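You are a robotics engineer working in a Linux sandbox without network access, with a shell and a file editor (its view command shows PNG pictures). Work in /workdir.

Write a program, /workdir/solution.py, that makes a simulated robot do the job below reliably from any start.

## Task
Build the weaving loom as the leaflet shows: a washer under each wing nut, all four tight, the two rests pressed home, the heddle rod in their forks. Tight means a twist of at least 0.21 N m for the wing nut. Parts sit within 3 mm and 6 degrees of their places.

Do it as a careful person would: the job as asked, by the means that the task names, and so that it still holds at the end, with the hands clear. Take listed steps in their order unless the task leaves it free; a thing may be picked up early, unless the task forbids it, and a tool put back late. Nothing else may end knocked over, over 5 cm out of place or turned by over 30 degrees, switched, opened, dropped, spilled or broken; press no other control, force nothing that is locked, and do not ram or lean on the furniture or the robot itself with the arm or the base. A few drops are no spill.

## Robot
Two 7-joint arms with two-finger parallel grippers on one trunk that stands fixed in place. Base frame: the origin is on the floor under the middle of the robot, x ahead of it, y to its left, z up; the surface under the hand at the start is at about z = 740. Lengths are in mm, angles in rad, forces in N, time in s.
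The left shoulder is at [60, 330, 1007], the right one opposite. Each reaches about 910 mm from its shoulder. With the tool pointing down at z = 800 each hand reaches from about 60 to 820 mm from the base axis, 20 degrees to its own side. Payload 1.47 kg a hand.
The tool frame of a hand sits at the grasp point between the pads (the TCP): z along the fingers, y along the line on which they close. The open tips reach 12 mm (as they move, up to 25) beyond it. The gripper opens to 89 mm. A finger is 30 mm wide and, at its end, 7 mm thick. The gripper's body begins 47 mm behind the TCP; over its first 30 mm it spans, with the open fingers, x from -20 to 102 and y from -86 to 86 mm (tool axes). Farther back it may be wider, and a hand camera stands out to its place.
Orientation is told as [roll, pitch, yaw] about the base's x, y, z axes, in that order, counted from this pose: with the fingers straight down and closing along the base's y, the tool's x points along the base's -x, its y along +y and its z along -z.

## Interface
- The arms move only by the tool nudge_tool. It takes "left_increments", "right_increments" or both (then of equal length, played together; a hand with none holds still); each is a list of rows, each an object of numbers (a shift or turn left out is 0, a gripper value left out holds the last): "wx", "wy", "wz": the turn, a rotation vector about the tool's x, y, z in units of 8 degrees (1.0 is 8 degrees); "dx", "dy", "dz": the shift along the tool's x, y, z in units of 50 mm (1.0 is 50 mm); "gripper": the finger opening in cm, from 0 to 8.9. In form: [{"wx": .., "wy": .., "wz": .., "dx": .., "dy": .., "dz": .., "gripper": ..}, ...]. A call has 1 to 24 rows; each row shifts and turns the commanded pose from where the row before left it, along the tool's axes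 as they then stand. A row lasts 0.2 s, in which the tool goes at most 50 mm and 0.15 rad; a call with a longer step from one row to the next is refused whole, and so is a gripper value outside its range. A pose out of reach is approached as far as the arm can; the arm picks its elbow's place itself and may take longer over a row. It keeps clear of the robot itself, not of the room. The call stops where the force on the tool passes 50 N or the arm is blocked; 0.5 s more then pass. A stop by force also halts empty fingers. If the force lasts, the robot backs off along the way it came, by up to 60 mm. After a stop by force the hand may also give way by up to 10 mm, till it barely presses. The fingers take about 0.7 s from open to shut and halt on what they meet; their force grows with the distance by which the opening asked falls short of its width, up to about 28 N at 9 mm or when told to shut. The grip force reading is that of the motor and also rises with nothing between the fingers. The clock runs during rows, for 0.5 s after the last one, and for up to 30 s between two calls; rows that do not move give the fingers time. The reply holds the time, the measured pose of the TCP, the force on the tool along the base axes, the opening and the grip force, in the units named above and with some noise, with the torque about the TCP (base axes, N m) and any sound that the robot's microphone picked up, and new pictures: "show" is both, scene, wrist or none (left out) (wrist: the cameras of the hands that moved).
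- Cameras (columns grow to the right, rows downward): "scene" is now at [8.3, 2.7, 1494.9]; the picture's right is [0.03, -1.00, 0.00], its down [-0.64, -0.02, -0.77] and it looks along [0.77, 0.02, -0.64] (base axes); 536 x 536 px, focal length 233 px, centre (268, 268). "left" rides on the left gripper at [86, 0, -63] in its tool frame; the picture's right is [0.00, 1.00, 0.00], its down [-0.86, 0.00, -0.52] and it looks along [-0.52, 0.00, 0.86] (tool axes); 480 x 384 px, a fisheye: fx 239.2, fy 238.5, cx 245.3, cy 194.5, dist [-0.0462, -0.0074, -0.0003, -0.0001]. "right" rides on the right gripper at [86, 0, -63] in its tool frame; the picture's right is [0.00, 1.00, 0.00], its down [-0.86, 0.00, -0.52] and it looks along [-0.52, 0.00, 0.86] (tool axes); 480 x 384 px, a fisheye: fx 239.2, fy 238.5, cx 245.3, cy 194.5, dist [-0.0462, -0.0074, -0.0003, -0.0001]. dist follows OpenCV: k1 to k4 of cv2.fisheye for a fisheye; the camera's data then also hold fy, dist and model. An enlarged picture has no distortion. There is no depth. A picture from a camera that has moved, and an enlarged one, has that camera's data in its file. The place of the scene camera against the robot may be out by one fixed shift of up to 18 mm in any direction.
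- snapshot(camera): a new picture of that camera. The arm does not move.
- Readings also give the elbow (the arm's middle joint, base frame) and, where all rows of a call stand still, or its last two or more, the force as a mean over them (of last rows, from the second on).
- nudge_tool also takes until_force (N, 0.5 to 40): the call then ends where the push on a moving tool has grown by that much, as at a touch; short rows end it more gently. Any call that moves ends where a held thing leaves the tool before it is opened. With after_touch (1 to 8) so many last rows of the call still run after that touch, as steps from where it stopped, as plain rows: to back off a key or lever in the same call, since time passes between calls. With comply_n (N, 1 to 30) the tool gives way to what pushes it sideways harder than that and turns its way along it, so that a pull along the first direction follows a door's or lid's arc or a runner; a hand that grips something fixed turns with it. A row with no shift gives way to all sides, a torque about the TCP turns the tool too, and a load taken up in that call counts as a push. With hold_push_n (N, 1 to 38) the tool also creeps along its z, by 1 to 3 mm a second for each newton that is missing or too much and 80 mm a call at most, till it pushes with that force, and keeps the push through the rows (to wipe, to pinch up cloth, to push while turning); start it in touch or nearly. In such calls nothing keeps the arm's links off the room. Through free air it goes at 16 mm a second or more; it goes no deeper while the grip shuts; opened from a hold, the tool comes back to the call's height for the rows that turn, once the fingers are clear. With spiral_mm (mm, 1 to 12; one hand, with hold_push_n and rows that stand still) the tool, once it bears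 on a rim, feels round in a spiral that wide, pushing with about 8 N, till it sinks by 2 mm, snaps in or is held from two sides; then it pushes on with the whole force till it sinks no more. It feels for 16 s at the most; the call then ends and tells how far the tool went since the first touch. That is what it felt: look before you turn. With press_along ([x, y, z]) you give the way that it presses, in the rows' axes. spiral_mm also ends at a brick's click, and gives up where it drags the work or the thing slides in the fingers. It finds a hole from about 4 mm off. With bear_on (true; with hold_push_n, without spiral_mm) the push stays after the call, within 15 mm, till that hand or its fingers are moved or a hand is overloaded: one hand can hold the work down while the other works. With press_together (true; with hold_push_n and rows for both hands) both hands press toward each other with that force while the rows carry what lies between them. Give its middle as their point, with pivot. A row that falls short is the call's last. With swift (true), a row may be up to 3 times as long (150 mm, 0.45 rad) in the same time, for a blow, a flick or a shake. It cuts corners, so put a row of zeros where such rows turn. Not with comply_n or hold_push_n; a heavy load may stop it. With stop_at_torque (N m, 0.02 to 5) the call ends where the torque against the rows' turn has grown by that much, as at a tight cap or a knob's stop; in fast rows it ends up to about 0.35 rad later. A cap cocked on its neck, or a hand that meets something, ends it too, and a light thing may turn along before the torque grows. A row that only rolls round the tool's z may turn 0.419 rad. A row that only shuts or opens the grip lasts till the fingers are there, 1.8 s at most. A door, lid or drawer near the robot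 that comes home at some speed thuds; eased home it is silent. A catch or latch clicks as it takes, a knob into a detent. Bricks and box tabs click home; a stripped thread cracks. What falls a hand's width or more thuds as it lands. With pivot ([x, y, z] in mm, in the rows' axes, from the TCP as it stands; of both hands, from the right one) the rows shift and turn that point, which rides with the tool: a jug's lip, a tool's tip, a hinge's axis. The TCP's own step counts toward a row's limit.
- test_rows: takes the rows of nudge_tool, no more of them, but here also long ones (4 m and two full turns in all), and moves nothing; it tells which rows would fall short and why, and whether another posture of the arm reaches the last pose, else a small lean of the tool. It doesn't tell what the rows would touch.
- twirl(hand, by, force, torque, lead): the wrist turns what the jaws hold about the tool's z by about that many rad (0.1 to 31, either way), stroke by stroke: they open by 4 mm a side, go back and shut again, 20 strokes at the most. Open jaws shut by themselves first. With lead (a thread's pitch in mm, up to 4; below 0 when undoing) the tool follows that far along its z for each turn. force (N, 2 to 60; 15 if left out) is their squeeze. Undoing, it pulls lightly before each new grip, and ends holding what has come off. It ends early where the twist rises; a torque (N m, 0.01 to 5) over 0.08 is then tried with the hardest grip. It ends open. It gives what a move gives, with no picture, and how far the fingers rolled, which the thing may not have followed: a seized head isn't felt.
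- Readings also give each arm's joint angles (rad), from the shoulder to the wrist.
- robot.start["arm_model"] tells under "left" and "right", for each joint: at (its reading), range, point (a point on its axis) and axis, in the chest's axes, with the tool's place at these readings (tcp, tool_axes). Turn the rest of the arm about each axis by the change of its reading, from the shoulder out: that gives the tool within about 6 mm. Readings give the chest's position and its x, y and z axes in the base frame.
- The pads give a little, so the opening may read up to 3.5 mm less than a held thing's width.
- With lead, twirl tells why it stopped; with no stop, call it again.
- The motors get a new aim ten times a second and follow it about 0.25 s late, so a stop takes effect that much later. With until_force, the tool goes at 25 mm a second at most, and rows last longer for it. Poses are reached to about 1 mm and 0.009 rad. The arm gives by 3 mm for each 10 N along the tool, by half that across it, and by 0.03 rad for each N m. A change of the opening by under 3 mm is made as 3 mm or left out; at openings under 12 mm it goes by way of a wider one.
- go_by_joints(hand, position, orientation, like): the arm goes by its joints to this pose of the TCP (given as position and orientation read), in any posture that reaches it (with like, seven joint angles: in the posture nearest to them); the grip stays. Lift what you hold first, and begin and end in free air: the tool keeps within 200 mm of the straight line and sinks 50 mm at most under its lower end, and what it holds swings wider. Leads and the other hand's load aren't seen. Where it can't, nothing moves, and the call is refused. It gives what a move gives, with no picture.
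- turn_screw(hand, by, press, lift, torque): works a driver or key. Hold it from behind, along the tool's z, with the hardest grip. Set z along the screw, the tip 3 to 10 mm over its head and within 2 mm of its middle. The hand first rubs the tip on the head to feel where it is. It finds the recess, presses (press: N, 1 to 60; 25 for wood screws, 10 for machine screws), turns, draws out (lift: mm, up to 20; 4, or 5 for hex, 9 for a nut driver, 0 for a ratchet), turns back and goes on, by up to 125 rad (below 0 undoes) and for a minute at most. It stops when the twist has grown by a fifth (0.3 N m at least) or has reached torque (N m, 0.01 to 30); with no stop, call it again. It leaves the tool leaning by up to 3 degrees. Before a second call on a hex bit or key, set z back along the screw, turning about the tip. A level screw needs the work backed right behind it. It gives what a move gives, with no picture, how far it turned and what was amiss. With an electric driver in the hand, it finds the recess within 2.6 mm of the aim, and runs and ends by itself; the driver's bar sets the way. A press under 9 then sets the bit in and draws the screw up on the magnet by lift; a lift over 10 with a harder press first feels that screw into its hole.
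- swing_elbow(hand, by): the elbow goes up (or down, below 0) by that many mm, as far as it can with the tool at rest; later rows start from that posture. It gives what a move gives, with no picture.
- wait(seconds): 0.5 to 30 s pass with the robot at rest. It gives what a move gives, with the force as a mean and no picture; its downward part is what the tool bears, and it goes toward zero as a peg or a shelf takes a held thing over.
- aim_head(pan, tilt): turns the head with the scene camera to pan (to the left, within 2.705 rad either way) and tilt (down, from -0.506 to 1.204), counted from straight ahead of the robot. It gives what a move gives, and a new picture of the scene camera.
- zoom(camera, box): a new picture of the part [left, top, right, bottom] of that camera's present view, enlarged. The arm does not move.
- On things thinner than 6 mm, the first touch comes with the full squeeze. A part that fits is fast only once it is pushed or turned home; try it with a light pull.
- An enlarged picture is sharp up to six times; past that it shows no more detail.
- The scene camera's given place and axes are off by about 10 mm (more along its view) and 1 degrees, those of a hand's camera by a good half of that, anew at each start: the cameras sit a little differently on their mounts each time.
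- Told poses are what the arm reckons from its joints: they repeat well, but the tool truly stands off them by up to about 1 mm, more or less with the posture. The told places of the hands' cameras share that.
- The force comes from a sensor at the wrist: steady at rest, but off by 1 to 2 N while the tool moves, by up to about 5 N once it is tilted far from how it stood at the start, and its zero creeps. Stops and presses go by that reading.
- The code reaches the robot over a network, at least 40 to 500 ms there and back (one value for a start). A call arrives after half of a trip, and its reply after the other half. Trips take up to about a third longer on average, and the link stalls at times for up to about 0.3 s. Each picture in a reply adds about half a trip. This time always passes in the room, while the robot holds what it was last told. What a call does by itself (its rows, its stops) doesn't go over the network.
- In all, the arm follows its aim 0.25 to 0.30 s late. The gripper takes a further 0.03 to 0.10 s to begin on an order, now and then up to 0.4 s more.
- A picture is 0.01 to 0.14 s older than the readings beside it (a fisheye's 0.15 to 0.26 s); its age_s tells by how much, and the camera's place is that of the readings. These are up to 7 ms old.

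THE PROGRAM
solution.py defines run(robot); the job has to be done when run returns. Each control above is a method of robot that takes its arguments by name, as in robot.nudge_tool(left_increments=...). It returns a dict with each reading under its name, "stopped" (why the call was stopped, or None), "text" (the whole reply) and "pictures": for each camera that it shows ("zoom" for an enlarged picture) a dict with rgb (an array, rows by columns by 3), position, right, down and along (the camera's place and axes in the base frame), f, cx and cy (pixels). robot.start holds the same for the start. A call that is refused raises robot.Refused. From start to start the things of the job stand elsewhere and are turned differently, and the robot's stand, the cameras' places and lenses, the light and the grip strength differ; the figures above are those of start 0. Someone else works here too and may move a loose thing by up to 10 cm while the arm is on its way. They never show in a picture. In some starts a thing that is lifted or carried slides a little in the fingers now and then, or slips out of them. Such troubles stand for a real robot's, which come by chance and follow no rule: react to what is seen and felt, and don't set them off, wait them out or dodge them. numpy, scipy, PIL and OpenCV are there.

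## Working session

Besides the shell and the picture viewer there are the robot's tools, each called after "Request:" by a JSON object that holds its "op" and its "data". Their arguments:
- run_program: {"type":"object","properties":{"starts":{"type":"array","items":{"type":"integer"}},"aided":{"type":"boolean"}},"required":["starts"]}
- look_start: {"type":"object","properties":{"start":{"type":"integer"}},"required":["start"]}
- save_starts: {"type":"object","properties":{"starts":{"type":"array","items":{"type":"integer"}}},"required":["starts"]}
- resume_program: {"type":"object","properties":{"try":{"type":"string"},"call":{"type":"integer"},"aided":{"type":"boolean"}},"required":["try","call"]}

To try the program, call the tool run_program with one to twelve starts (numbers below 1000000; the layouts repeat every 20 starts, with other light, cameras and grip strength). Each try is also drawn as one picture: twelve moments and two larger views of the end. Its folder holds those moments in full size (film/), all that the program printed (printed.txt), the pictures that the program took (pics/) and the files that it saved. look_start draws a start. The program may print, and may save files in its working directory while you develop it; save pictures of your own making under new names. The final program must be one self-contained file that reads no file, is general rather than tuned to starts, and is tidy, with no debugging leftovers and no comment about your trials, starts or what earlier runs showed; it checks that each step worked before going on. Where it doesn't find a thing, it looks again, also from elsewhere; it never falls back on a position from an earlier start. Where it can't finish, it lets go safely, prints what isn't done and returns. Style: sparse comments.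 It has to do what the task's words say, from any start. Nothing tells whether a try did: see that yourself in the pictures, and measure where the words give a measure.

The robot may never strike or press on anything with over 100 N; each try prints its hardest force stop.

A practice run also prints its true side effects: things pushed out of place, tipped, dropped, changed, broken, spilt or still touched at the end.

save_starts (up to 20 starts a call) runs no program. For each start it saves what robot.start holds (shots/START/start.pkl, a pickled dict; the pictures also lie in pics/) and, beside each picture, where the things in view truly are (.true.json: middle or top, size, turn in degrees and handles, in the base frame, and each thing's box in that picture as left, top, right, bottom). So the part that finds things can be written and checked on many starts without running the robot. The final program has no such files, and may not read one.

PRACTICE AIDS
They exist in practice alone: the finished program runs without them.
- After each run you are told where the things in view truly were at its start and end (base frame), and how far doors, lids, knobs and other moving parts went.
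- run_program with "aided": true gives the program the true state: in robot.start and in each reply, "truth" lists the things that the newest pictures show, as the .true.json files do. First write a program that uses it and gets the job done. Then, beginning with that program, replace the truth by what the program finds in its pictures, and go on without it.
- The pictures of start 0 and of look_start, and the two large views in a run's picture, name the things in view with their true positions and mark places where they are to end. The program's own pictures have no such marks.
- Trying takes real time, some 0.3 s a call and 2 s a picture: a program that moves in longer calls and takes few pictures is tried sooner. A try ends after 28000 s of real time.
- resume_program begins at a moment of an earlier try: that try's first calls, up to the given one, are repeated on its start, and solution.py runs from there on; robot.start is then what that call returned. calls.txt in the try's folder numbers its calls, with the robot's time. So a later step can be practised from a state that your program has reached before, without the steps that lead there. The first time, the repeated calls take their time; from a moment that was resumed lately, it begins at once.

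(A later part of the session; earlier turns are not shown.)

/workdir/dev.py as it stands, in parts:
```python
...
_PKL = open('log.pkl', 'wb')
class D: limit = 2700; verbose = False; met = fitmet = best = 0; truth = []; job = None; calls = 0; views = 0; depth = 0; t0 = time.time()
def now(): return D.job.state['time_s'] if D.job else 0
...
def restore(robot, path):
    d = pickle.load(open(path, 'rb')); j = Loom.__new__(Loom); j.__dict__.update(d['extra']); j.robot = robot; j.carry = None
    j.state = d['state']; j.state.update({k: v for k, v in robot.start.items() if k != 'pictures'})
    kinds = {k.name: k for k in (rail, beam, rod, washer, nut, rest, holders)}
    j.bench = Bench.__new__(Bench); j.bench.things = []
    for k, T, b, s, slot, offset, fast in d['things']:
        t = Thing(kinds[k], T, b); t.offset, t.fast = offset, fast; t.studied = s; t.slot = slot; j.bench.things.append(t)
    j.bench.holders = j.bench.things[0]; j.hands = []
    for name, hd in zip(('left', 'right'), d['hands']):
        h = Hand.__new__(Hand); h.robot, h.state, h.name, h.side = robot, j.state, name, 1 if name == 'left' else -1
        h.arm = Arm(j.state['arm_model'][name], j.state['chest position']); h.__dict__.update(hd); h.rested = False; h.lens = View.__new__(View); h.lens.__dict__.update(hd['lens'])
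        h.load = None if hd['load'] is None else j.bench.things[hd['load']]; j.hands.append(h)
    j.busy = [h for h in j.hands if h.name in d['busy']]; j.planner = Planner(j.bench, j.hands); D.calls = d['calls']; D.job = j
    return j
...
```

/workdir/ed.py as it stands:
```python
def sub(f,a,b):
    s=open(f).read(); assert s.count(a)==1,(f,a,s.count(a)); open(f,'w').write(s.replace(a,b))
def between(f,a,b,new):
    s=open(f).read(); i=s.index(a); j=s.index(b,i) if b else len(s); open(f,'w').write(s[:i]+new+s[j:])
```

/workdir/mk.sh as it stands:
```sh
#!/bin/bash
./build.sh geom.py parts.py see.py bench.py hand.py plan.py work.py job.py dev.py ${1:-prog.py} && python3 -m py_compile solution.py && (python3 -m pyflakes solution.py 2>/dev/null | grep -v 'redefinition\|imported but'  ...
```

Request:
{"op": "run_program", "data": {"starts": [200,201,202,203,204,205,206,207,208,209,210,211], "aided": true}}

```text
start 200: the program ran to its end; ended at 97 s after 76 calls; force stops 0; side effects: none; picture: runs/025_start200/film.png
truly, at the start (base frame, mm): loom rail middle [660.0, 229.0, 773.0], turned 11.0 degrees; warp beam middle [659.0, 385.0, 761.0], turned 0.0 degrees; warp beam middle [706.0, 442.0, 761.0], turned -178.0 degrees; steel washer middle [569.0, -125.0, 758.0], turned -90.0 degrees; steel washer middle [629.0, -125.0, 758.0], turned -90.0 degrees; heddle rod middle [679.0, -67.0, 760.0], turned -90.0 degrees; heddle rest middle [765.0, -304.0, 757.0], turned 51.0 degrees; heddle rest middle [793.0, -139.0, 757.0], turned -25.0 degrees; wing nut middle [741.0, -238.0, 755.0], turned -52.0 degrees; wing nut middle [627.0, -328.0, 748.0], turned -5.0 degrees; wing nut middle [691.0, -229.0, 754.0], turned 126.0 degrees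; wing nut middle [738.0, -177.0, 754.0], turned -174.0 degrees; loom rail middle [594.0, 55.0, 773.0], turned 33.0 degrees; work board middle [689.0, 120.0, 751.0], turned -90.0 degrees
truly, at the end (base frame, mm): loom rail middle [660.0, 229.0, 773.0], turned 11.0 degrees; warp beam middle [659.0, 385.0, 761.0], turned 0.0 degrees; warp beam middle [706.0, 442.0, 761.0], turned -178.0 degrees; steel washer middle [374.0, 18.0, 741.0], turned -90.0 degrees; steel washer middle [629.0, -125.0, 758.0], turned -90.0 degrees; heddle rod middle [679.0, -67.0, 760.0], turned -90.0 degrees; heddle rest middle [765.0, -304.0, 757.0], turned 51.0 degrees; heddle rest middle [793.0, -139.0, 757.0], turned -25.0 degrees; wing nut middle [627.0, -328.0, 748.0], turned -5.0 degrees; wing nut middle [691.0, -229.0, 754.0], turned 126.0 degrees; wing nut middle [738.0, -177.0, 754.0], turned -174.0 degrees; loom rail middle [594.0, 55.0, 773.0], turned 33.0 degrees; pompom kit box middle [344.0, -659.0, 758.0], turned 3.0 degrees; yarn skein middle [349.0, -749.0, 759.0], turned 4.0 degrees; work board middle [689.0, 120.0, 751.0], turned -90.0 degrees; label feeder middle [585.0, -714.0, 777.0], turned -90.0 degrees
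CRASH <run_path>.Lost: gone

start 201: the program ran to its end; ended at 234 s after 189 calls; force stops 4, the hardest at 50 N; side effects: none; picture: runs/025_start201/film.png
truly, at the start (base frame, mm): loom rail middle [700.0, 263.0, 773.0], turned 101.0 degrees; warp beam middle [609.0, 435.0, 761.0], turned 0.0 degrees; warp beam middle [701.0, 524.0, 761.0], turned -18.0 degrees; steel washer middle [519.0, -75.0, 758.0], turned -90.0 degrees; steel washer middle [579.0, -75.0, 758.0], turned -90.0 degrees; heddle rod middle [629.0, -17.0, 760.0], turned -90.0 degrees; heddle rest middle [725.0, -162.0, 757.0], turned 20.0 degrees; heddle rest middle [716.0, -280.0, 755.0], turned -111.0 degrees; wing nut middle [493.0, -158.0, 755.0], turned -165.0 degrees; wing nut middle [564.0, -120.0, 754.0], turned -49.0 degrees; wing nut middle [539.0, -165.0, 754.0], turned 164.0 degrees; wing nut middle [592.0, -198.0, 754.0], turned 139.0 degrees; loom rail middle [505.0, 141.0, 773.0], turned 58.0 degrees; work board middle [639.0, 170.0, 751.0], turned -90.0 degrees
truly, at the end (base frame, mm): loom rail middle [700.0, 263.0, 773.0], turned 101.0 degrees; warp beam middle [609.0, 435.0, 761.0], turned 0.0 degrees; warp beam middle [701.0, 524.0, 761.0], turned -18.0 degrees; steel washer middle [484.0, 314.0, 750.0], turned -84.0 degrees; steel washer middle [579.0, -75.0, 758.0], turned -90.0 degrees; heddle rod middle [629.0, -17.0, 760.0], turned -90.0 degrees; heddle rest middle [725.0, -162.0, 757.0], turned 20.0 degrees; heddle rest middle [716.0, -281.0, 755.0], turned -111.0 degrees; wing nut middle [492.0, -159.0, 755.0], turned -165.0 degrees; wing nut middle [564.0, -120.0, 754.0], turned -49.0 degrees; wing nut middle [539.0,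 -165.0, 754.0], turned 164.0 degrees; wing nut middle [592.0, -198.0, 754.0], turned 139.0 degrees; loom rail middle [505.0, 141.0, 773.0], turned 58.0 degrees; work board middle [639.0, 170.0, 751.0], turned -90.0 degrees; pompom kit box middle [294.0, -609.0, 758.0], turned 3.0 degrees; label feeder middle [535.0, -664.0, 777.0], turned -90.0 degrees

start 202: the program ran to its end; ended at 259 s after 179 calls; force stops 0; side effects: none; picture: runs/025_start202/film.png
truly, at the start (base frame, mm): loom rail middle [703.0, 205.0, 773.0], turned -134.0 degrees; warp beam middle [609.0, 435.0, 761.0], turned 0.0 degrees; warp beam middle [539.0, 526.0, 761.0], turned -153.0 degrees; steel washer middle [519.0, -75.0, 758.0], turned -90.0 degrees; steel washer middle [579.0, -75.0, 758.0], turned -90.0 degrees; steel washer middle [639.0, -75.0, 758.0], turned -90.0 degrees; heddle rod middle [629.0, -17.0, 760.0], turned -90.0 degrees; heddle rest middle [569.0, -253.0, 757.0], turned -81.0 degrees; heddle rest middle [719.0, -219.0, 757.0], turned 34.0 degrees; wing nut middle [505.0, -239.0, 755.0], turned -16.0 degrees; wing nut middle [648.0, -246.0, 754.0], turned 71.0 degrees; wing nut middle [574.0, -143.0, 754.0], turned 73.0 degrees; loom rail middle [510.0, 265.0, 773.0], turned 105.0 degrees; work board middle [639.0, 170.0, 751.0], turned -90.0 degrees
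truly, at the end (base frame, mm): loom rail middle [703.0, 205.0, 773.0], turned -134.0 degrees; warp beam middle [609.0, 435.0, 761.0], turned 0.0 degrees; warp beam middle [539.0, 526.0, 761.0], turned -153.0 degrees; steel washer middle [519.0, -75.0, 758.0], turned -90.0 degrees; steel washer middle [381.0, 20.0, 741.0], turned -89.0 degrees; steel washer middle [639.0, -75.0, 758.0], turned -90.0 degrees; heddle rod middle [629.0, -17.0, 760.0], turned -90.0 degrees; heddle rest middle [569.0, -253.0, 757.0], turned -81.0 degrees; heddle rest middle [719.0, -219.0, 757.0], turned 34.0 degrees; wing nut middle [505.0, -239.0, 755.0], turned -16.0 degrees; wing nut middle [648.0, -246.0, 754.0], turned 71.0 degrees; wing nut middle [574.0, -143.0, 754.0], turned 73.0 degrees; loom rail middle [510.0, 265.0, 773.0], turned 105.0 degrees; pompom kit box middle [294.0, -609.0, 758.0], turned 3.0 degrees; yarn skein middle [299.0, -699.0, 759.0], turned 4.0 degrees; label feeder middle [535.0, -664.0, 777.0], turned -90.0 degrees

start 203: the program ran to its end; ended at 291 s after 188 calls; force stops 0; side effects: none; picture: runs/025_start203/film.png
truly, at the start (base frame, mm): loom rail middle [766.0, 282.0, 773.0], turned -126.0 degrees; warp beam middle [659.0, 435.0, 761.0], turned 0.0 degrees; warp beam middle [702.0, 522.0, 761.0], turned -170.0 degrees; steel washer middle [569.0, -75.0, 758.0], turned -90.0 degrees; steel washer middle [629.0, -75.0, 758.0], turned -90.0 degrees; steel washer middle [689.0, -75.0, 758.0], turned -90.0 degrees; heddle rod middle [679.0, -17.0, 760.0], turned -90.0 degrees; heddle rest middle [745.0, -212.0, 757.0], turned -7.0 degrees; heddle rest middle [686.0, -170.0, 757.0], turned -111.0 degrees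; wing nut middle [618.0, -292.0, 746.0], turned 16.0 degrees; wing nut middle [727.0, -259.0, 754.0], turned -118.0 degrees; wing nut middle [550.0, -141.0, 754.0], turned 115.0 degrees; wing nut middle [780.0, -121.0, 754.0], turned -138.0 degrees; loom rail middle [570.0, 215.0, 773.0], turned 61.0 degrees; yarn skein middle [349.0, -699.0, 759.0], turned 4.0 degrees; label feeder middle [585.0, -664.0, 777.0], turned -90.0 degrees
truly, at the end (base frame, mm): loom rail middle [766.0, 282.0, 773.0], turned -126.0 degrees; warp beam middle [659.0, 435.0, 761.0], turned 0.0 degrees; warp beam middle [702.0, 522.0, 761.0], turned -170.0 degrees; steel washer middle [555.0, 80.0, 750.0], turned -90.0 degrees; steel washer middle [629.0, -75.0, 758.0], turned -90.0 degrees; heddle rod middle [679.0, -17.0, 760.0], turned -90.0 degrees; heddle rest middle [745.0, -212.0, 757.0], turned -7.0 degrees; heddle rest middle [686.0, -170.0, 757.0], turned -111.0 degrees; wing nut middle [618.0, -292.0, 746.0], turned 16.0 degrees; wing nut middle [727.0, -259.0, 754.0], turned -118.0 degrees; wing nut middle [551.0, -141.0, 754.0], turned 115.0 degrees; loom rail middle [570.0, 215.0, 773.0], turned 61.0 degrees; work board middle [689.0, 170.0, 751.0], turned -90.0 degrees; pompom kit box middle [344.0, -609.0, 758.0], turned 3.0 degrees; yarn skein middle [349.0, -699.0, 759.0], turned 4.0 degrees; label feeder middle [585.0, -664.0, 777.0], turned -90.0 degrees

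start 204: the program ran to its end; ended at 327 s after 195 calls; force stops 0; side effects: none; picture: runs/025_start204/film.png
truly, at the start (base frame, mm): loom rail middle [691.0, 200.0, 773.0], turned 65.0 degrees; warp beam middle [548.0, 437.0, 761.0], turned 7.0 degrees; warp beam middle [647.0, 590.0, 761.0], turned 11.0 degrees; steel washer middle [519.0, -75.0, 758.0], turned -90.0 degrees; steel washer middle [579.0, -75.0, 758.0], turned -90.0 degrees; steel washer middle [639.0, -75.0, 758.0], turned -90.0 degrees; heddle rod middle [629.0, -17.0, 760.0], turned -90.0 degrees; heddle rest middle [573.0, -138.0, 757.0], turned 159.0 degrees; heddle rest middle [636.0, -283.0, 753.0], turned -170.0 degrees; wing nut middle [520.0, -189.0, 755.0], turned -175.0 degrees; wing nut middle [508.0, -262.0, 754.0], turned 131.0 degrees; wing nut middle [691.0, -251.0, 754.0], turned 41.0 degrees; wing nut middle [564.0, -259.0, 755.0], turned 95.0 degrees; loom rail middle [544.0, 170.0, 773.0], turned -90.0 degrees; work board middle [639.0, 170.0, 751.0], turned -90.0 degrees
truly, at the end (base frame, mm): loom rail middle [691.0, 200.0, 773.0], turned 65.0 degrees; warp beam middle [548.0, 437.0, 761.0], turned 7.0 degrees; warp beam middle [647.0, 590.0, 761.0], turned 11.0 degrees; steel washer middle [519.0, -75.0, 758.0], turned -90.0 degrees; steel washer middle [383.0, 22.0, 741.0], turned -90.0 degrees; heddle rod middle [629.0, -17.0, 760.0], turned -90.0 degrees; heddle rest middle [573.0, -138.0, 757.0], turned 159.0 degrees; heddle rest middle [636.0, -283.0, 753.0], turned -170.0 degrees; wing nut middle [520.0, -189.0, 755.0], turned -175.0 degrees; wing nut middle [508.0, -262.0, 754.0], turned 131.0 degrees; wing nut middle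 [691.0, -251.0, 754.0], turned 41.0 degrees; wing nut middle [564.0, -259.0, 755.0], turned 95.0 degrees; loom rail middle [544.0, 170.0, 773.0], turned -90.0 degrees; pompom kit box middle [294.0, -609.0, 758.0], turned 3.0 degrees; yarn skein middle [299.0, -699.0, 759.0], turned 4.0 degrees; label feeder middle [535.0, -664.0, 777.0], turned -90.0 degrees
CRASH <run_path>.Lost: gone

start 205: the program ran to its end; ended at 375 s after 177 calls; force stops 0; side effects: none; picture: runs/025_start205/film.png
truly, at the start (base frame, mm): loom rail middle [689.0, 315.0, 773.0], turned 0.0 degrees; warp beam middle [659.0, 385.0, 761.0], turned 0.0 degrees; warp beam middle [613.0, 486.0, 761.0], turned -169.0 degrees; steel washer middle [569.0, -125.0, 758.0], turned -90.0 degrees; steel washer middle [629.0, -125.0, 758.0], turned -90.0 degrees; heddle rod middle [679.0, -67.0, 760.0], turned -90.0 degrees; heddle rest middle [715.0, -191.0, 757.0], turned -155.0 degrees; heddle rest middle [778.0, -294.0, 757.0], turned 147.0 degrees; wing nut middle [672.0, -294.0, 755.0], turned 164.0 degrees; wing nut middle [553.0, -215.0, 754.0], turned -102.0 degrees; wing nut middle [626.0, -224.0, 754.0], turned -177.0 degrees; wing nut middle [757.0, -242.0, 754.0], turned 118.0 degrees; loom rail middle [541.0, 101.0, 773.0], turned -169.0 degrees
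truly, at the end (base frame, mm): loom rail middle [689.0, 315.0, 773.0], turned 0.0 degrees; warp beam middle [659.0, 385.0, 761.0], turned 0.0 degrees; warp beam middle [613.0, 486.0, 761.0], turned -169.0 degrees; steel washer middle [569.0, -125.0, 758.0], turned -90.0 degrees; steel washer middle [629.0, -125.0, 758.0], turned -90.0 degrees; heddle rod middle [679.0, -67.0, 760.0], turned -90.0 degrees; heddle rest middle [715.0, -191.0, 757.0], turned -155.0 degrees; heddle rest middle [778.0, -294.0, 757.0], turned 147.0 degrees; wing nut middle [672.0, -294.0, 755.0], turned 164.0 degrees; wing nut middle [553.0, -215.0, 754.0], turned -102.0 degrees; wing nut middle [455.0, -48.0, 745.0], turned 43.0 degrees; wing nut middle [757.0, -242.0, 754.0], turned 118.0 degrees; loom rail middle [541.0, 101.0, 773.0], turned -169.0 degrees; pompom kit box middle [344.0, -659.0, 758.0], turned 3.0 degrees; work board middle [689.0, 120.0, 751.0], turned -90.0 degrees; yarn skein middle [349.0, -749.0, 759.0], turned 4.0 degrees
CRASH <run_path>.Trouble: a washer could not be taken

start 206: the program ran to its end; ended at 138 s after 93 calls; force stops 0; side effects: none; picture: runs/025_start206/film.png
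truly, at the start (base frame, mm): loom rail middle [639.0, 265.0, 773.0], turned 0.0 degrees; warp beam middle [651.0, 317.0, 761.0], turned 180.0 degrees; warp beam middle [583.0, 472.0, 761.0], turned -167.0 degrees; steel washer middle [519.0, -175.0, 758.0], turned -90.0 degrees; steel washer middle [579.0, -175.0, 758.0], turned -90.0 degrees; steel washer middle [639.0, -175.0, 758.0], turned -90.0 degrees; steel washer middle [699.0, -175.0, 758.0], turned -90.0 degrees; heddle rod middle [629.0, -117.0, 760.0], turned -90.0 degrees; heddle rest middle [576.0, -240.0, 757.0], turned 133.0 degrees; heddle rest middle [588.0, -317.0, 757.0], turned 12.0 degrees; wing nut middle [671.0, -357.0, 755.0], turned 60.0 degrees; wing nut middle [742.0, -216.0, 754.0], turned -79.0 degrees; wing nut middle [714.0, -266.0, 754.0], turned 171.0 degrees; wing nut middle [487.0, -262.0, 754.0], turned 166.0 degrees; loom rail middle [542.0, 125.0, 773.0], turned 28.0 degrees; work board middle [639.0, 70.0, 751.0], turned -90.0 degrees
truly, at the end (base frame, mm): loom rail middle [639.0, 265.0, 773.0], turned 0.0 degrees; warp beam middle [651.0, 317.0, 761.0], turned 180.0 degrees; warp beam middle [583.0, 472.0, 761.0], turned -167.0 degrees; steel washer middle [519.0, -175.0, 758.0], turned -90.0 degrees; steel washer middle [579.0, -175.0, 758.0], turned -90.0 degrees; steel washer middle [639.0, -175.0, 758.0], turned -90.0 degrees; steel washer middle [365.0, -26.0, 741.0], turned -90.0 degrees; heddle rod middle [629.0, -117.0, 760.0], turned -90.0 degrees; heddle rest middle [576.0, -240.0, 757.0], turned 133.0 degrees; heddle rest middle [588.0, -317.0, 757.0], turned 12.0 degrees; wing nut middle [671.0, -357.0, 755.0], turned 60.0 degrees; wing nut middle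 [742.0, -216.0, 754.0], turned -79.0 degrees; wing nut middle [714.0, -266.0, 754.0], turned 171.0 degrees; wing nut middle [487.0, -262.0, 754.0], turned 166.0 degrees; loom rail middle [542.0, 125.0, 773.0], turned 28.0 degrees; work board middle [639.0, 70.0, 751.0], turned -90.0 degrees
CRASH <run_path>.Lost: gone

start 207: the program ran to its end; ended at 234 s after 189 calls; force stops 5, the hardest at 50 N; side effects: none; picture: runs/025_start207/film.png
truly, at the start (base frame, mm): loom rail middle [622.0, 230.0, 773.0], turned 91.0 degrees; warp beam middle [655.0, 586.0, 761.0], turned -7.0 degrees; warp beam middle [675.0, 461.0, 761.0], turned -37.0 degrees; steel washer middle [519.0, -75.0, 758.0], turned -90.0 degrees; steel washer middle [579.0, -75.0, 758.0], turned -90.0 degrees; steel washer middle [639.0, -75.0, 758.0], turned -90.0 degrees; steel washer middle [699.0, -75.0, 758.0], turned -90.0 degrees; heddle rod middle [629.0, -17.0, 760.0], turned -90.0 degrees; heddle rest middle [608.0, -267.0, 757.0], turned 167.0 degrees; heddle rest middle [607.0, -235.0, 774.0], turned 167.0 degrees; wing nut middle [664.0, -278.0, 747.0], turned -99.0 degrees; wing nut middle [746.0, -116.0, 755.0], turned -30.0 degrees; wing nut middle [731.0, -185.0, 754.0], turned -126.0 degrees; wing nut middle [706.0, -233.0, 754.0], turned -86.0 degrees; loom rail middle [468.0, 177.0, 773.0], turned -136.0 degrees; work board middle [639.0, 170.0, 751.0], turned -90.0 degrees
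truly, at the end (base frame, mm): loom rail middle [623.0, 230.0, 773.0], turned 91.0 degrees; warp beam middle [655.0, 586.0, 761.0], turned -7.0 degrees; warp beam middle [676.0, 461.0, 761.0], turned -37.0 degrees; steel washer middle [521.0, -75.0, 758.0], turned -90.0 degrees; steel washer middle [477.0, 25.0, 750.0], turned -93.0 degrees; steel washer middle [641.0, -75.0, 758.0], turned -90.0 degrees; heddle rod middle [631.0, -17.0, 760.0], turned -90.0 degrees; heddle rest middle [611.0, -268.0, 757.0], turned 167.0 degrees; heddle rest middle [609.0, -236.0, 774.0], turned 167.0 degrees; wing nut middle [664.0, -278.0, 747.0], turned -98.0 degrees; wing nut middle [734.0, -185.0, 754.0], turned -125.0 degrees; wing nut middle [708.0, -233.0, 754.0], turned -86.0 degrees; loom rail middle [469.0, 177.0, 773.0], turned -136.0 degrees; work board middle [640.0, 170.0, 751.0], turned -90.0 degrees; pompom kit box middle [294.0, -609.0, 758.0], turned 3.0 degrees; label feeder middle [535.0, -664.0, 777.0], turned -90.0 degrees

start 208: the program ran to its end; ended at 100 s after 75 calls; force stops 0; side effects: none; picture: runs/025_start208/film.png
truly, at the start (base frame, mm): loom rail middle [647.0, 184.0, 773.0], turned 171.0 degrees; warp beam middle [609.0, 285.0, 761.0], turned 0.0 degrees; warp beam middle [580.0, 398.0, 761.0], turned 176.0 degrees; steel washer middle [519.0, -225.0, 758.0], turned -90.0 degrees; steel washer middle [579.0, -225.0, 758.0], turned -90.0 degrees; steel washer middle [639.0, -225.0, 758.0], turned -90.0 degrees; heddle rod middle [629.0, -167.0, 760.0], turned -90.0 degrees; heddle rest middle [657.0, -353.0, 776.0], turned 86.0 degrees; heddle rest middle [698.0, -386.0, 757.0], turned -47.0 degrees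; wing nut middle [605.0, -386.0, 754.0], turned -9.0 degrees; wing nut middle [695.0, -328.0, 755.0], turned 107.0 degrees; wing nut middle [741.0, -342.0, 754.0], turned 156.0 degrees; wing nut middle [507.0, -430.0, 747.0], turned -141.0 degrees; loom rail middle [468.0, 23.0, 773.0], turned 160.0 degrees; work board middle [639.0, 20.0, 751.0], turned -90.0 degrees
truly, at the end (base frame, mm): loom rail middle [647.0, 184.0, 773.0], turned 171.0 degrees; warp beam middle [609.0, 285.0, 761.0], turned 0.0 degrees; warp beam middle [580.0, 398.0, 761.0], turned 176.0 degrees; steel washer middle [519.0, -225.0, 758.0], turned -90.0 degrees; steel washer middle [579.0, -225.0, 758.0], turned -90.0 degrees; steel washer middle [639.0, -225.0, 758.0], turned -90.0 degrees; steel washer middle [403.0, -83.0, 741.0], turned -90.0 degrees; heddle rod middle [629.0, -167.0, 760.0], turned -90.0 degrees; heddle rest middle [657.0, -353.0, 776.0], turned 86.0 degrees; heddle rest middle [698.0, -386.0, 757.0], turned -47.0 degrees; wing nut middle [605.0, -386.0, 754.0], turned -9.0 degrees; wing nut middle [695.0, -327.0, 755.0], turned 107.0 degrees; wing nut middle [741.0, -342.0, 754.0], turned 156.0 degrees; wing nut middle [507.0, -430.0, 747.0], turned -141.0 degrees; loom rail middle [468.0, 23.0, 773.0], turned 160.0 degrees; work board middle [639.0, 20.0, 751.0], turned -90.0 degrees
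CRASH <run_path>.Lost: gone

start 209: the program ran to its end; ended at 234 s after 194 calls; force stops 0; side effects: none; picture: runs/025_start209/film.png
truly, at the start (base frame, mm): loom rail middle [812.0, 152.0, 773.0], turned -104.0 degrees; warp beam middle [659.0, 335.0, 761.0], turned 0.0 degrees; warp beam middle [637.0, 491.0, 761.0], turned 86.0 degrees; steel washer middle [569.0, -175.0, 758.0], turned -90.0 degrees; steel washer middle [629.0, -175.0, 758.0], turned -90.0 degrees; heddle rod middle [679.0, -117.0, 760.0], turned -90.0 degrees; heddle rest middle [593.0, -356.0, 757.0], turned 98.0 degrees; heddle rest middle [756.0, -355.0, 757.0], turned -24.0 degrees; wing nut middle [789.0, -232.0, 755.0], turned 36.0 degrees; wing nut middle [693.0, -347.0, 754.0], turned 163.0 degrees; wing nut middle [646.0, -293.0, 754.0], turned 0.0 degrees; wing nut middle [648.0, -216.0, 754.0], turned -59.0 degrees; loom rail middle [530.0, 43.0, 773.0], turned -179.0 degrees; work board middle [689.0, 70.0, 751.0], turned -90.0 degrees
truly, at the end (base frame, mm): loom rail middle [812.0, 152.0, 773.0], turned -104.0 degrees; warp beam middle [659.0, 335.0, 761.0], turned 0.0 degrees; warp beam middle [637.0, 491.0, 761.0], turned 86.0 degrees; steel washer middle [529.0, 189.0, 750.0], turned -46.0 degrees; steel washer middle [629.0, -175.0, 758.0], turned -90.0 degrees; heddle rod middle [679.0, -117.0, 760.0], turned -90.0 degrees; heddle rest middle [593.0, -356.0, 757.0], turned 98.0 degrees; heddle rest middle [756.0, -354.0, 757.0], turned -24.0 degrees; wing nut middle [693.0, -347.0, 754.0], turned 163.0 degrees; wing nut middle [646.0, -293.0, 754.0], turned 0.0 degrees; wing nut middle [648.0, -216.0, 754.0], turned -59.0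 degrees; loom rail middle [530.0, 43.0, 773.0], turned -179.0 degrees; work board middle [689.0, 70.0, 751.0], turned -90.0 degrees

start 210: the program ran to its end; ended at 284 s after 190 calls; force stops 1, the hardest at 50 N; side effects: none; picture: runs/025_start210/film.png
truly, at the start (base frame, mm): loom rail middle [719.0, 199.0, 773.0], turned -115.0 degrees; warp beam middle [635.0, 471.0, 761.0], turned 177.0 degrees; warp beam middle [637.0, 589.0, 761.0], turned 152.0 degrees; heddle rod middle [679.0, -17.0, 760.0], turned -90.0 degrees; heddle rest middle [686.0, -263.0, 757.0], turned -48.0 degrees; heddle rest middle [585.0, -252.0, 757.0], turned 90.0 degrees; wing nut middle [756.0, -252.0, 754.0], turned -149.0 degrees; wing nut middle [606.0, -162.0, 754.0], turned 179.0 degrees; wing nut middle [607.0, -125.0, 754.0], turned 65.0 degrees; wing nut middle [653.0, -210.0, 754.0], turned 112.0 degrees; loom rail middle [538.0, 267.0, 773.0], turned -87.0 degrees; pompom kit box middle [344.0, -609.0, 758.0], turned 3.0 degrees; yarn skein middle [349.0, -699.0, 759.0], turned 4.0 degrees; yarn skein middle [349.0, -784.0, 759.0], turned 1.0 degrees; label feeder middle [585.0, -664.0, 777.0], turned -90.0 degrees; pin tin middle [479.0, -789.0, 757.0], turned -90.0 degrees
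truly, at the end (base frame, mm): loom rail middle [719.0, 199.0, 773.0], turned -115.0 degrees; warp beam middle [635.0, 471.0, 761.0], turned 177.0 degrees; warp beam middle [637.0, 589.0, 761.0], turned 152.0 degrees; steel washer middle [430.0, 6.0, 741.0], turned -92.0 degrees; steel washer middle [629.0, -75.0, 758.0], turned -90.0 degrees; heddle rod middle [679.0, -17.0, 760.0], turned -90.0 degrees; heddle rest middle [686.0, -263.0, 757.0], turned -48.0 degrees; heddle rest middle [585.0, -252.0, 757.0], turned 90.0 degrees; wing nut middle [756.0, -252.0, 754.0], turned -149.0 degrees; wing nut middle [606.0, -162.0, 754.0], turned 179.0 degrees; wing nut middle [607.0, -125.0, 754.0], turned 65.0 degrees; wing nut middle [653.0, -210.0, 754.0], turned 112.0 degrees; loom rail middle [538.0, 267.0, 773.0], turned -87.0 degrees; pompom kit box middle [344.0, -609.0, 758.0], turned 3.0 degrees; yarn skein middle [349.0, -699.0, 759.0], turned 4.0 degrees; work board middle [689.0, 170.0, 751.0], turned -90.0 degrees

start 211: the program ran to its end; ended at 278 s after 193 calls; force stops 0; side effects: none; picture: runs/025_start211/film.png
truly, at the start (base frame, mm): loom rail middle [692.0, 120.0, 773.0], turned -87.0 degrees; warp beam middle [659.0, 335.0, 761.0], turned 0.0 degrees; warp beam middle [612.0, 478.0, 761.0], turned -50.0 degrees; steel washer middle [569.0, -175.0, 758.0], turned -90.0 degrees; steel washer middle [629.0, -175.0, 758.0], turned -90.0 degrees; steel washer middle [689.0, -175.0, 758.0], turned -90.0 degrees; steel washer middle [749.0, -175.0, 758.0], turned -90.0 degrees; heddle rod middle [679.0, -117.0, 760.0], turned -90.0 degrees; heddle rest middle [559.0, -302.0, 776.0], turned 71.0 degrees; heddle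 rest middle [622.0, -253.0, 757.0], turned -109.0 degrees; wing nut middle [774.0, -268.0, 755.0], turned 172.0 degrees; wing nut middle [632.0, -367.0, 752.0], turned 101.0 degrees; wing nut middle [752.0, -316.0, 754.0], turned 131.0 degrees; wing nut middle [641.0, -301.0, 754.0], turned 4.0 degrees; loom rail middle [523.0, 66.0, 773.0], turned -115.0 degrees; work board middle [689.0, 70.0, 751.0], turned -90.0 degrees
truly, at the end (base frame, mm): loom rail middle [692.0, 120.0, 773.0], turned -87.0 degrees; warp beam middle [659.0, 335.0, 761.0], turned 0.0 degrees; warp beam middle [612.0, 478.0, 761.0], turned -50.0 degrees; steel washer middle [593.0, -29.0, 750.0], turned -85.0 degrees; steel washer middle [629.0, -175.0, 758.0], turned -90.0 degrees; steel washer middle [689.0, -175.0, 758.0], turned -90.0 degrees; steel washer middle [749.0, -175.0, 758.0], turned -90.0 degrees; heddle rod middle [679.0, -117.0, 760.0], turned -90.0 degrees; heddle rest middle [559.0, -302.0, 776.0], turned 71.0 degrees; heddle rest middle [622.0, -253.0, 757.0], turned -109.0 degrees; wing nut middle [773.0, -268.0, 755.0], turned 172.0 degrees; wing nut middle [632.0, -367.0, 752.0], turned 100.0 degrees; wing nut middle [752.0, -316.0, 754.0], turned 131.0 degrees; wing nut middle [641.0, -301.0, 754.0], turned 4.0 degrees; loom rail middle [523.0, 66.0, 773.0], turned -115.0 degrees; work board middle [689.0, 70.0, 751.0], turned -90.0 degrees
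```

```bash
cd /workdir; grep -h 'RESULT' runs/025*/dev.log | sed -E 's/.*RESULT //' | sort | cut -c1-90; for r in 200 205 206; do ./lf 025_start$r 40 400 140 | grep -v '^[0-9]* P=' | head -24; done
```

```text
P2 t14 p0.6: w 13.9->13.9 g0.1 z-7.2 held 0.3 still 0.8 v37
P2 t14 p0.6: w 14.0->14.0 g0.1 z-7.5 held 0.2 still 1.0 v45
P2 t14 p0.6: w 14.3->14.3 g0.1 z2.0 held 0.1 still 0.6 v39
P2 t14 p0: w 13.9->13.9 g0.2 z-7.5 held 0.0 still 0.7 v33
P2 t14 p0: w 14.0->14.0 g0.2 z-8.1 held 0.0 still 0.5 v41
P2 t14 p0: w 14.0->14.0 g0.3 z1.1 held 0.0 still 0.8 v35
P2 t17.4 p0.6: w 16.9->16.9 g0.1 z-8.5 held 0.2 still 0.9 v37
P2 t17.4 p0.6: w 17.2->16.9 g0.2 z0.6 held 0.2 still 0.7 v31
P2 t17.4 p0.6: w 17.6->17.6 g0.3 z1.4 held 0.7 still 0.1 v53
P2 t17.4 p0: w 17.2->16.9 g0.4 z-8.0 held 0.0 still 0.5 v33
P2 t17.4 p0: w 17.6->17.3 g0.4 z0.3 held 0.1 still 0.8 v49
P2 t17.4 p0: w 17.6->17.3 g0.5 z-7.9 held 0.0 still 0.9 v55
P2 t9 p0.6: w 8.4->8.4 g0.3 z-6.9 held 0.6 still 1.0 v45
P2 t9 p0.6: w 9.1->9.1 g0.3 z0.8 held 0.0 still 0.0 v47
P2 t9 p0.6: w 9.6->9.6 g0.1 z-7.4 held 0.2 still 0.9 v53
P2 t9 p0: w 8.1->8.1 g0.2 z-7.8 held 0.1 still 0.3 v41
P2 t9 p0: w 8.3->8.3 g0.0 z1.1 held 0.0 still 0.8 v43
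P2 t9 p0: w 9.9->9.9 g0.3 z-8.0 held 0.1 still 0.5 v49
P20 t14 p0.6: w 15.2->14.4 g1.6 z1.0 held 0.0 still 0.6 v41
P20 t14 p0: w 10.4->14.0 g0.3 z1.0 held 0.0 still 0.8 v35
P20 t17.4 p0.6: w 17.3->17.3 g0.2 z0.8 held 0.1 still 0.6 v55
P20 t17.4 p0.6: w 18.0->17.2 g2.4 z1.2 held 0.1 still 0.7 v31
P20 t17.4 p0: w 15.1->17.6 g0.1 z1.1 held 0.0 still 0.8 v51
P20 t17.4 p0: w 16.0->16.0 g0.2 z-8.0 held 0.0 still 0.1 v33
P20 t9 p0.6: w 9.6->9.2 g1.9 z0.8 held 0.1 still 0.2 v49
P20 t9 p0: w 9.2->8.8 g0.3 z0.7 held 0.1 still 0.4 v45
P35 t14 p0.6: w 11.1->14.0 g0.0 z-8.5 held 0.1 still 0.2 v41
P35 t14 p0.6: w 14.0->14.0 g0.0 z0.9 held 0.0 still 0.0 v47
P35 t14 p0.6: w 9.6->14.1 g0.0 z0.8 held 0.2 still 0.6 v35
P35 t14 p0: w 10.8->13.5 g2.1 z-8.5 held 0.0 still 0.9 v37
P35 t14 p0: w 11.1->14.0 g2.4 z0.9 held 0.0 still 0.1 v41
P35 t14 p0: w 14.1->14.1 g0.2 z1.9 held 0.0 still 0.8 v31
P35 t17.4 p0.6: w 17.6->17.3 g2.0 z1.0 held 0.0 still 0.1 v35
P35 t17.4 p0.6: w 18.1->17.6 g0.9 z-8.4 held 0.0 still 0.4 v33
P35 t17.4 p0: w 14.4->17.6 g0.4 z1.7 held 0.1 still 0.8 v55
P35 t17.4 p0: w 15.7->18.4 g0.0 z1.2 held 0.0 still 0.8 v31
P35 t9 p0.6: w 8.4->8.4 g0.0 z-8.6 held 0.1 still 0.7 v51
P35 t9 p0.6: w 8.9->8.1 g1.1 z1.2 held 0.1 still 0.2 v59
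P35 t9 p0.6: w 9.6->9.6 g0.6 z1.2 held 0.1 still 0.2 v43
P35 t9 p0: w 3.5->9.2 g0.0 z-8.2 held 0.1 still 0.1 v47
P35 t9 p0: w 8.1->8.4 g0.2 z1.2 held 0.1 still 0.1 v53
P35 t9 p0: w 9.1->8.8 g1.4 z1.5 held 0.1 still 0.7 v39
P8 t14 p0.6: w 13.7->13.7 g0.7 z0.7 held 0.1 still 0.1 v35
P8 t14 p0: w 14.4->14.4 g0.0 z0.6 held 0.0 still 0.8 v31
P8 t17.4 p0.6: w 17.1->17.7 g0.0 z-8.5 held 0.3 still 0.7 v53
P8 t17.4 p0: w 14.9->17.7 g1.4 z-7.9 held 0.0 still 0.7 v49
P8 t17.4 p0: w 17.7->17.2 g1.2 z-0.5 held 0.0 still 0.8 v53
P8 t9 p0.6: w 9.7->9.7 g0.1 z2.1 held 0.2 still 0.5 v47
P8 t9 p0: w 7.9->8.3 g0.1 z0.7 held 0.1 still 0.7 v41
slide 5 [-22.44   0.23   0.14]
slide 5 [-27.59  -0.04  -0.11]
slide 7 [-24.37  -0.47  -0.12]
slide 7 [-24.4    0.06   0.07]
slide 9 [-26.6   -0.33   0.33]
slide 9 [-28.11   0.35  -0.04]
slide 9 [-29.64  -0.48  -0.09]
slide', 3 + k % 4 * 2, thing.T[:3, 3] - a)
46 (<[569. -124. 757.] left c0.7 w18+14 p0/r-0->p0 [374. 20. 755.]> True) 0.8s
71 inspect v28 l <washer [569.1 -124.8 756.9] yaw 0.1 tilt 0.0> d [-0.1 -0.7 0.9 0. 0. -0.] met 0.85
71 clasp <[569. -125. 758.] left c0.2 w18+14 p0/r-0->p0 [374. 20. 755.]>
79 lower -0.12 miss [0.02 -0.63] F [-0.1 -0.3 0.] w 31.4
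80 grip 9.1 18.1
82 regard v29 l w 18.1 [-0.4 -0.1 22.1] yaw 0.7 tilt 179.4 d [-0.1 0.1 -0.1 0.1 0.7 -1.2] met 1.00
90 lower -0.44 miss [-0.2 0.01] F [0. -0.1 0.] w 18.1
95 inspect v30 l <washer [373.8 20.3 749.] yaw 0.0 tilt 0.0> d [0. 0. 0. 0. 0. 0.] met 0.06
95 inspect v32 l <washer [373.8 20.3 749.] yaw 0.0 tilt 0.0> d [0. 0. 0. 0. 0. 0.] met 0.07
95 inspect v34 l <washer [373.8 20.3 749.] yaw 0.0 tilt 0.0> d [0. 0. 0. 0. 0. 0.] met 0.08
95 Traceback (most recent call last):
95 END real 300 cpu 18

52 (None True) 9.6s
52 make_room ..
52 study <wing nut [560.5 -216.4 759.3] yaw 77.6 tilt 114.2>
83 v28 met 0.69 <wing nut [559.5 -216.4 758.] yaw 78.1 tilt 116.3>
83 study <wing nut [749.9 -244.8 757.9] yaw -61.8 tilt 115.6>
92 v30 met 0.70 <wing nut [749.3 -245.4 757.9] yaw -61.9 tilt 115.8>
92 study <wing nut [669.9 -301.3 756.2] yaw -16.9 tilt 98.6>
100 v32 met 0.68 <wing nut [669.3 -301.8 756.1] yaw -16.0 tilt 98.1>
100 study <wing nut [626.6 -230.9 755.8] yaw 2.4 tilt 71.5>
109 v34 met 0.77 <wing nut [625.8 -231.5 757.9] yaw 3.3 tilt 115.9>
109 put_aside <wing nut [625.8 -231.5 757.9] yaw 3.3 tilt 115.9>
109 (<[625. -224. 754.] right c1.3 w32+9 p0/r0->p-0 [449. -43. 749.]> True) 0.2s
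117 inspect v36 r <wing nut [626.2 -231.4 758.7] yaw 5.3 tilt 115.1> d [0.4 -0.7 -0.3 1.3 0.3 -9.] met 0.65
117 clasp <[626. -224. 755.] right c1.6 w32+9 p0/r-1->p-1 [449. -43. 749.]>
125 lower -1.49 miss [-0. 0.04] F [0.3 0.2 0.6] w 40.4
126 grip 22.8 31.9
129 regard v37 r w 31.9 [-11.5 -0.5 16.7] yaw 92.0 tilt 64.6 d [-0.5 1.4 0.3 -0.3 4.7 -0.2] met 0.72
129 put <[625. -225. 798.] right c1.6 w32+9 p0/r-1->p-1 [449. -43. 749.]>
137 regard v38 r w 31.9 [-11.5 -0.6 16.7] yaw 93.0 tilt 64.6 d [-0.1 0.1 -0. 0. 0.9 2.1] met 0.83
142 lower -0.13 miss [0.26 -0.17] F [0. -0.1 0.8] w 31.9
146 inspect v39 r <wing nut [450.4 -43.3 751.4] yaw -143.7 tilt 115.8> d [-0.2 -2.9 0.1 0.6 0.3 21.6] met 0.71
146 (None True) 3.6s
146 make_room ..
146 study <rest [770.2 -304.4 757.] yaw -32.8 tilt 89.6>
58 (<[699. -176. 757.] right c0.7 w18+14 p0/r-0->p0 [365. -30. 755.]> True) 0.5s
78 inspect v28 r <washer [699.6 -175.3 756.9] yaw -0.1 tilt 0.0> d [0.2 0.7 0.9 -0. 0. 0.] met 0.88
78 clasp <[700. -175. 758.] right c0.2 w18+14 p0/r0->p0 [365. -30. 755.]>
88 lower 0.57 miss [0.46 -0.05] F [-0.1 0.4 0.1] w 31.6
89 grip 9.1 18.0
92 regard v29 r w 18.0 [-0.9 -0. 22.6] yaw -0.4 tilt 179.5 d [-0.5 0. -0.3 0.7 -0.3 0.7] met 0.93
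101 lower -0.68 miss [0. -0.02] F [-0.2 0.5 0.1] w 18.0
106 inspect v30 r <washer [364.5 -30.1 749.] yaw 0.0 tilt 0.0> d [0. 0. 0. 0. 0. 0.] met 0.05
106 inspect v32 r <washer [364.9 -31. 740.3] yaw -0.1 tilt 0.0> d [0.1 -0. 0.3 -0. 0. -0.] met 0.76
116 lower -2.91 miss [0.74 0.37] F [0. 0.2 -0.1] w 24.0
119  stopped in row 2 (right hand): the held thing left the tool; 
122 RESULT P20 t17.4 p0: w 16.0->16.0 g0.2 z-8.0 held 0.0 still 0.1 v33
125 lower 0.49 miss [-0.06 -0.63] F [0.3 0.4 -0.1] w 16.0
134 inspect v36 r <washer [364.9 -31. 740.3] yaw -0.1 tilt 0.0> d [0. 0. 0. 0. 0. 0.] met 0.07
134 inspect v38 r <washer [364.9 -31. 740.3] yaw -0.1 tilt 0.0> d [0. 0. 0. 0. 0. 0.] met 0.06
134 inspect v40 r <washer [364.9 -31. 740.3] yaw -0.1 tilt 0.0> d [0. 0. 0. 0. 0. 0.] met 0.08
134 Traceback (most recent call last):
134 END real 384 cpu 17
```

```bash
cd /workdir; python3 - <<'E'
from ed import *
sub('dev.py','limit = 2700','limit = 2500')
sub('dev.py','h.rested = False;','h.rested = False; h.in_air, h.snaps = h.felt, 0;')
E
./mk.sh; python3 dry.py "[0]"; echo
```

```text
left: 
0: t 1152 cpu 43 jumps 97 clasp:21 pushed:1
```

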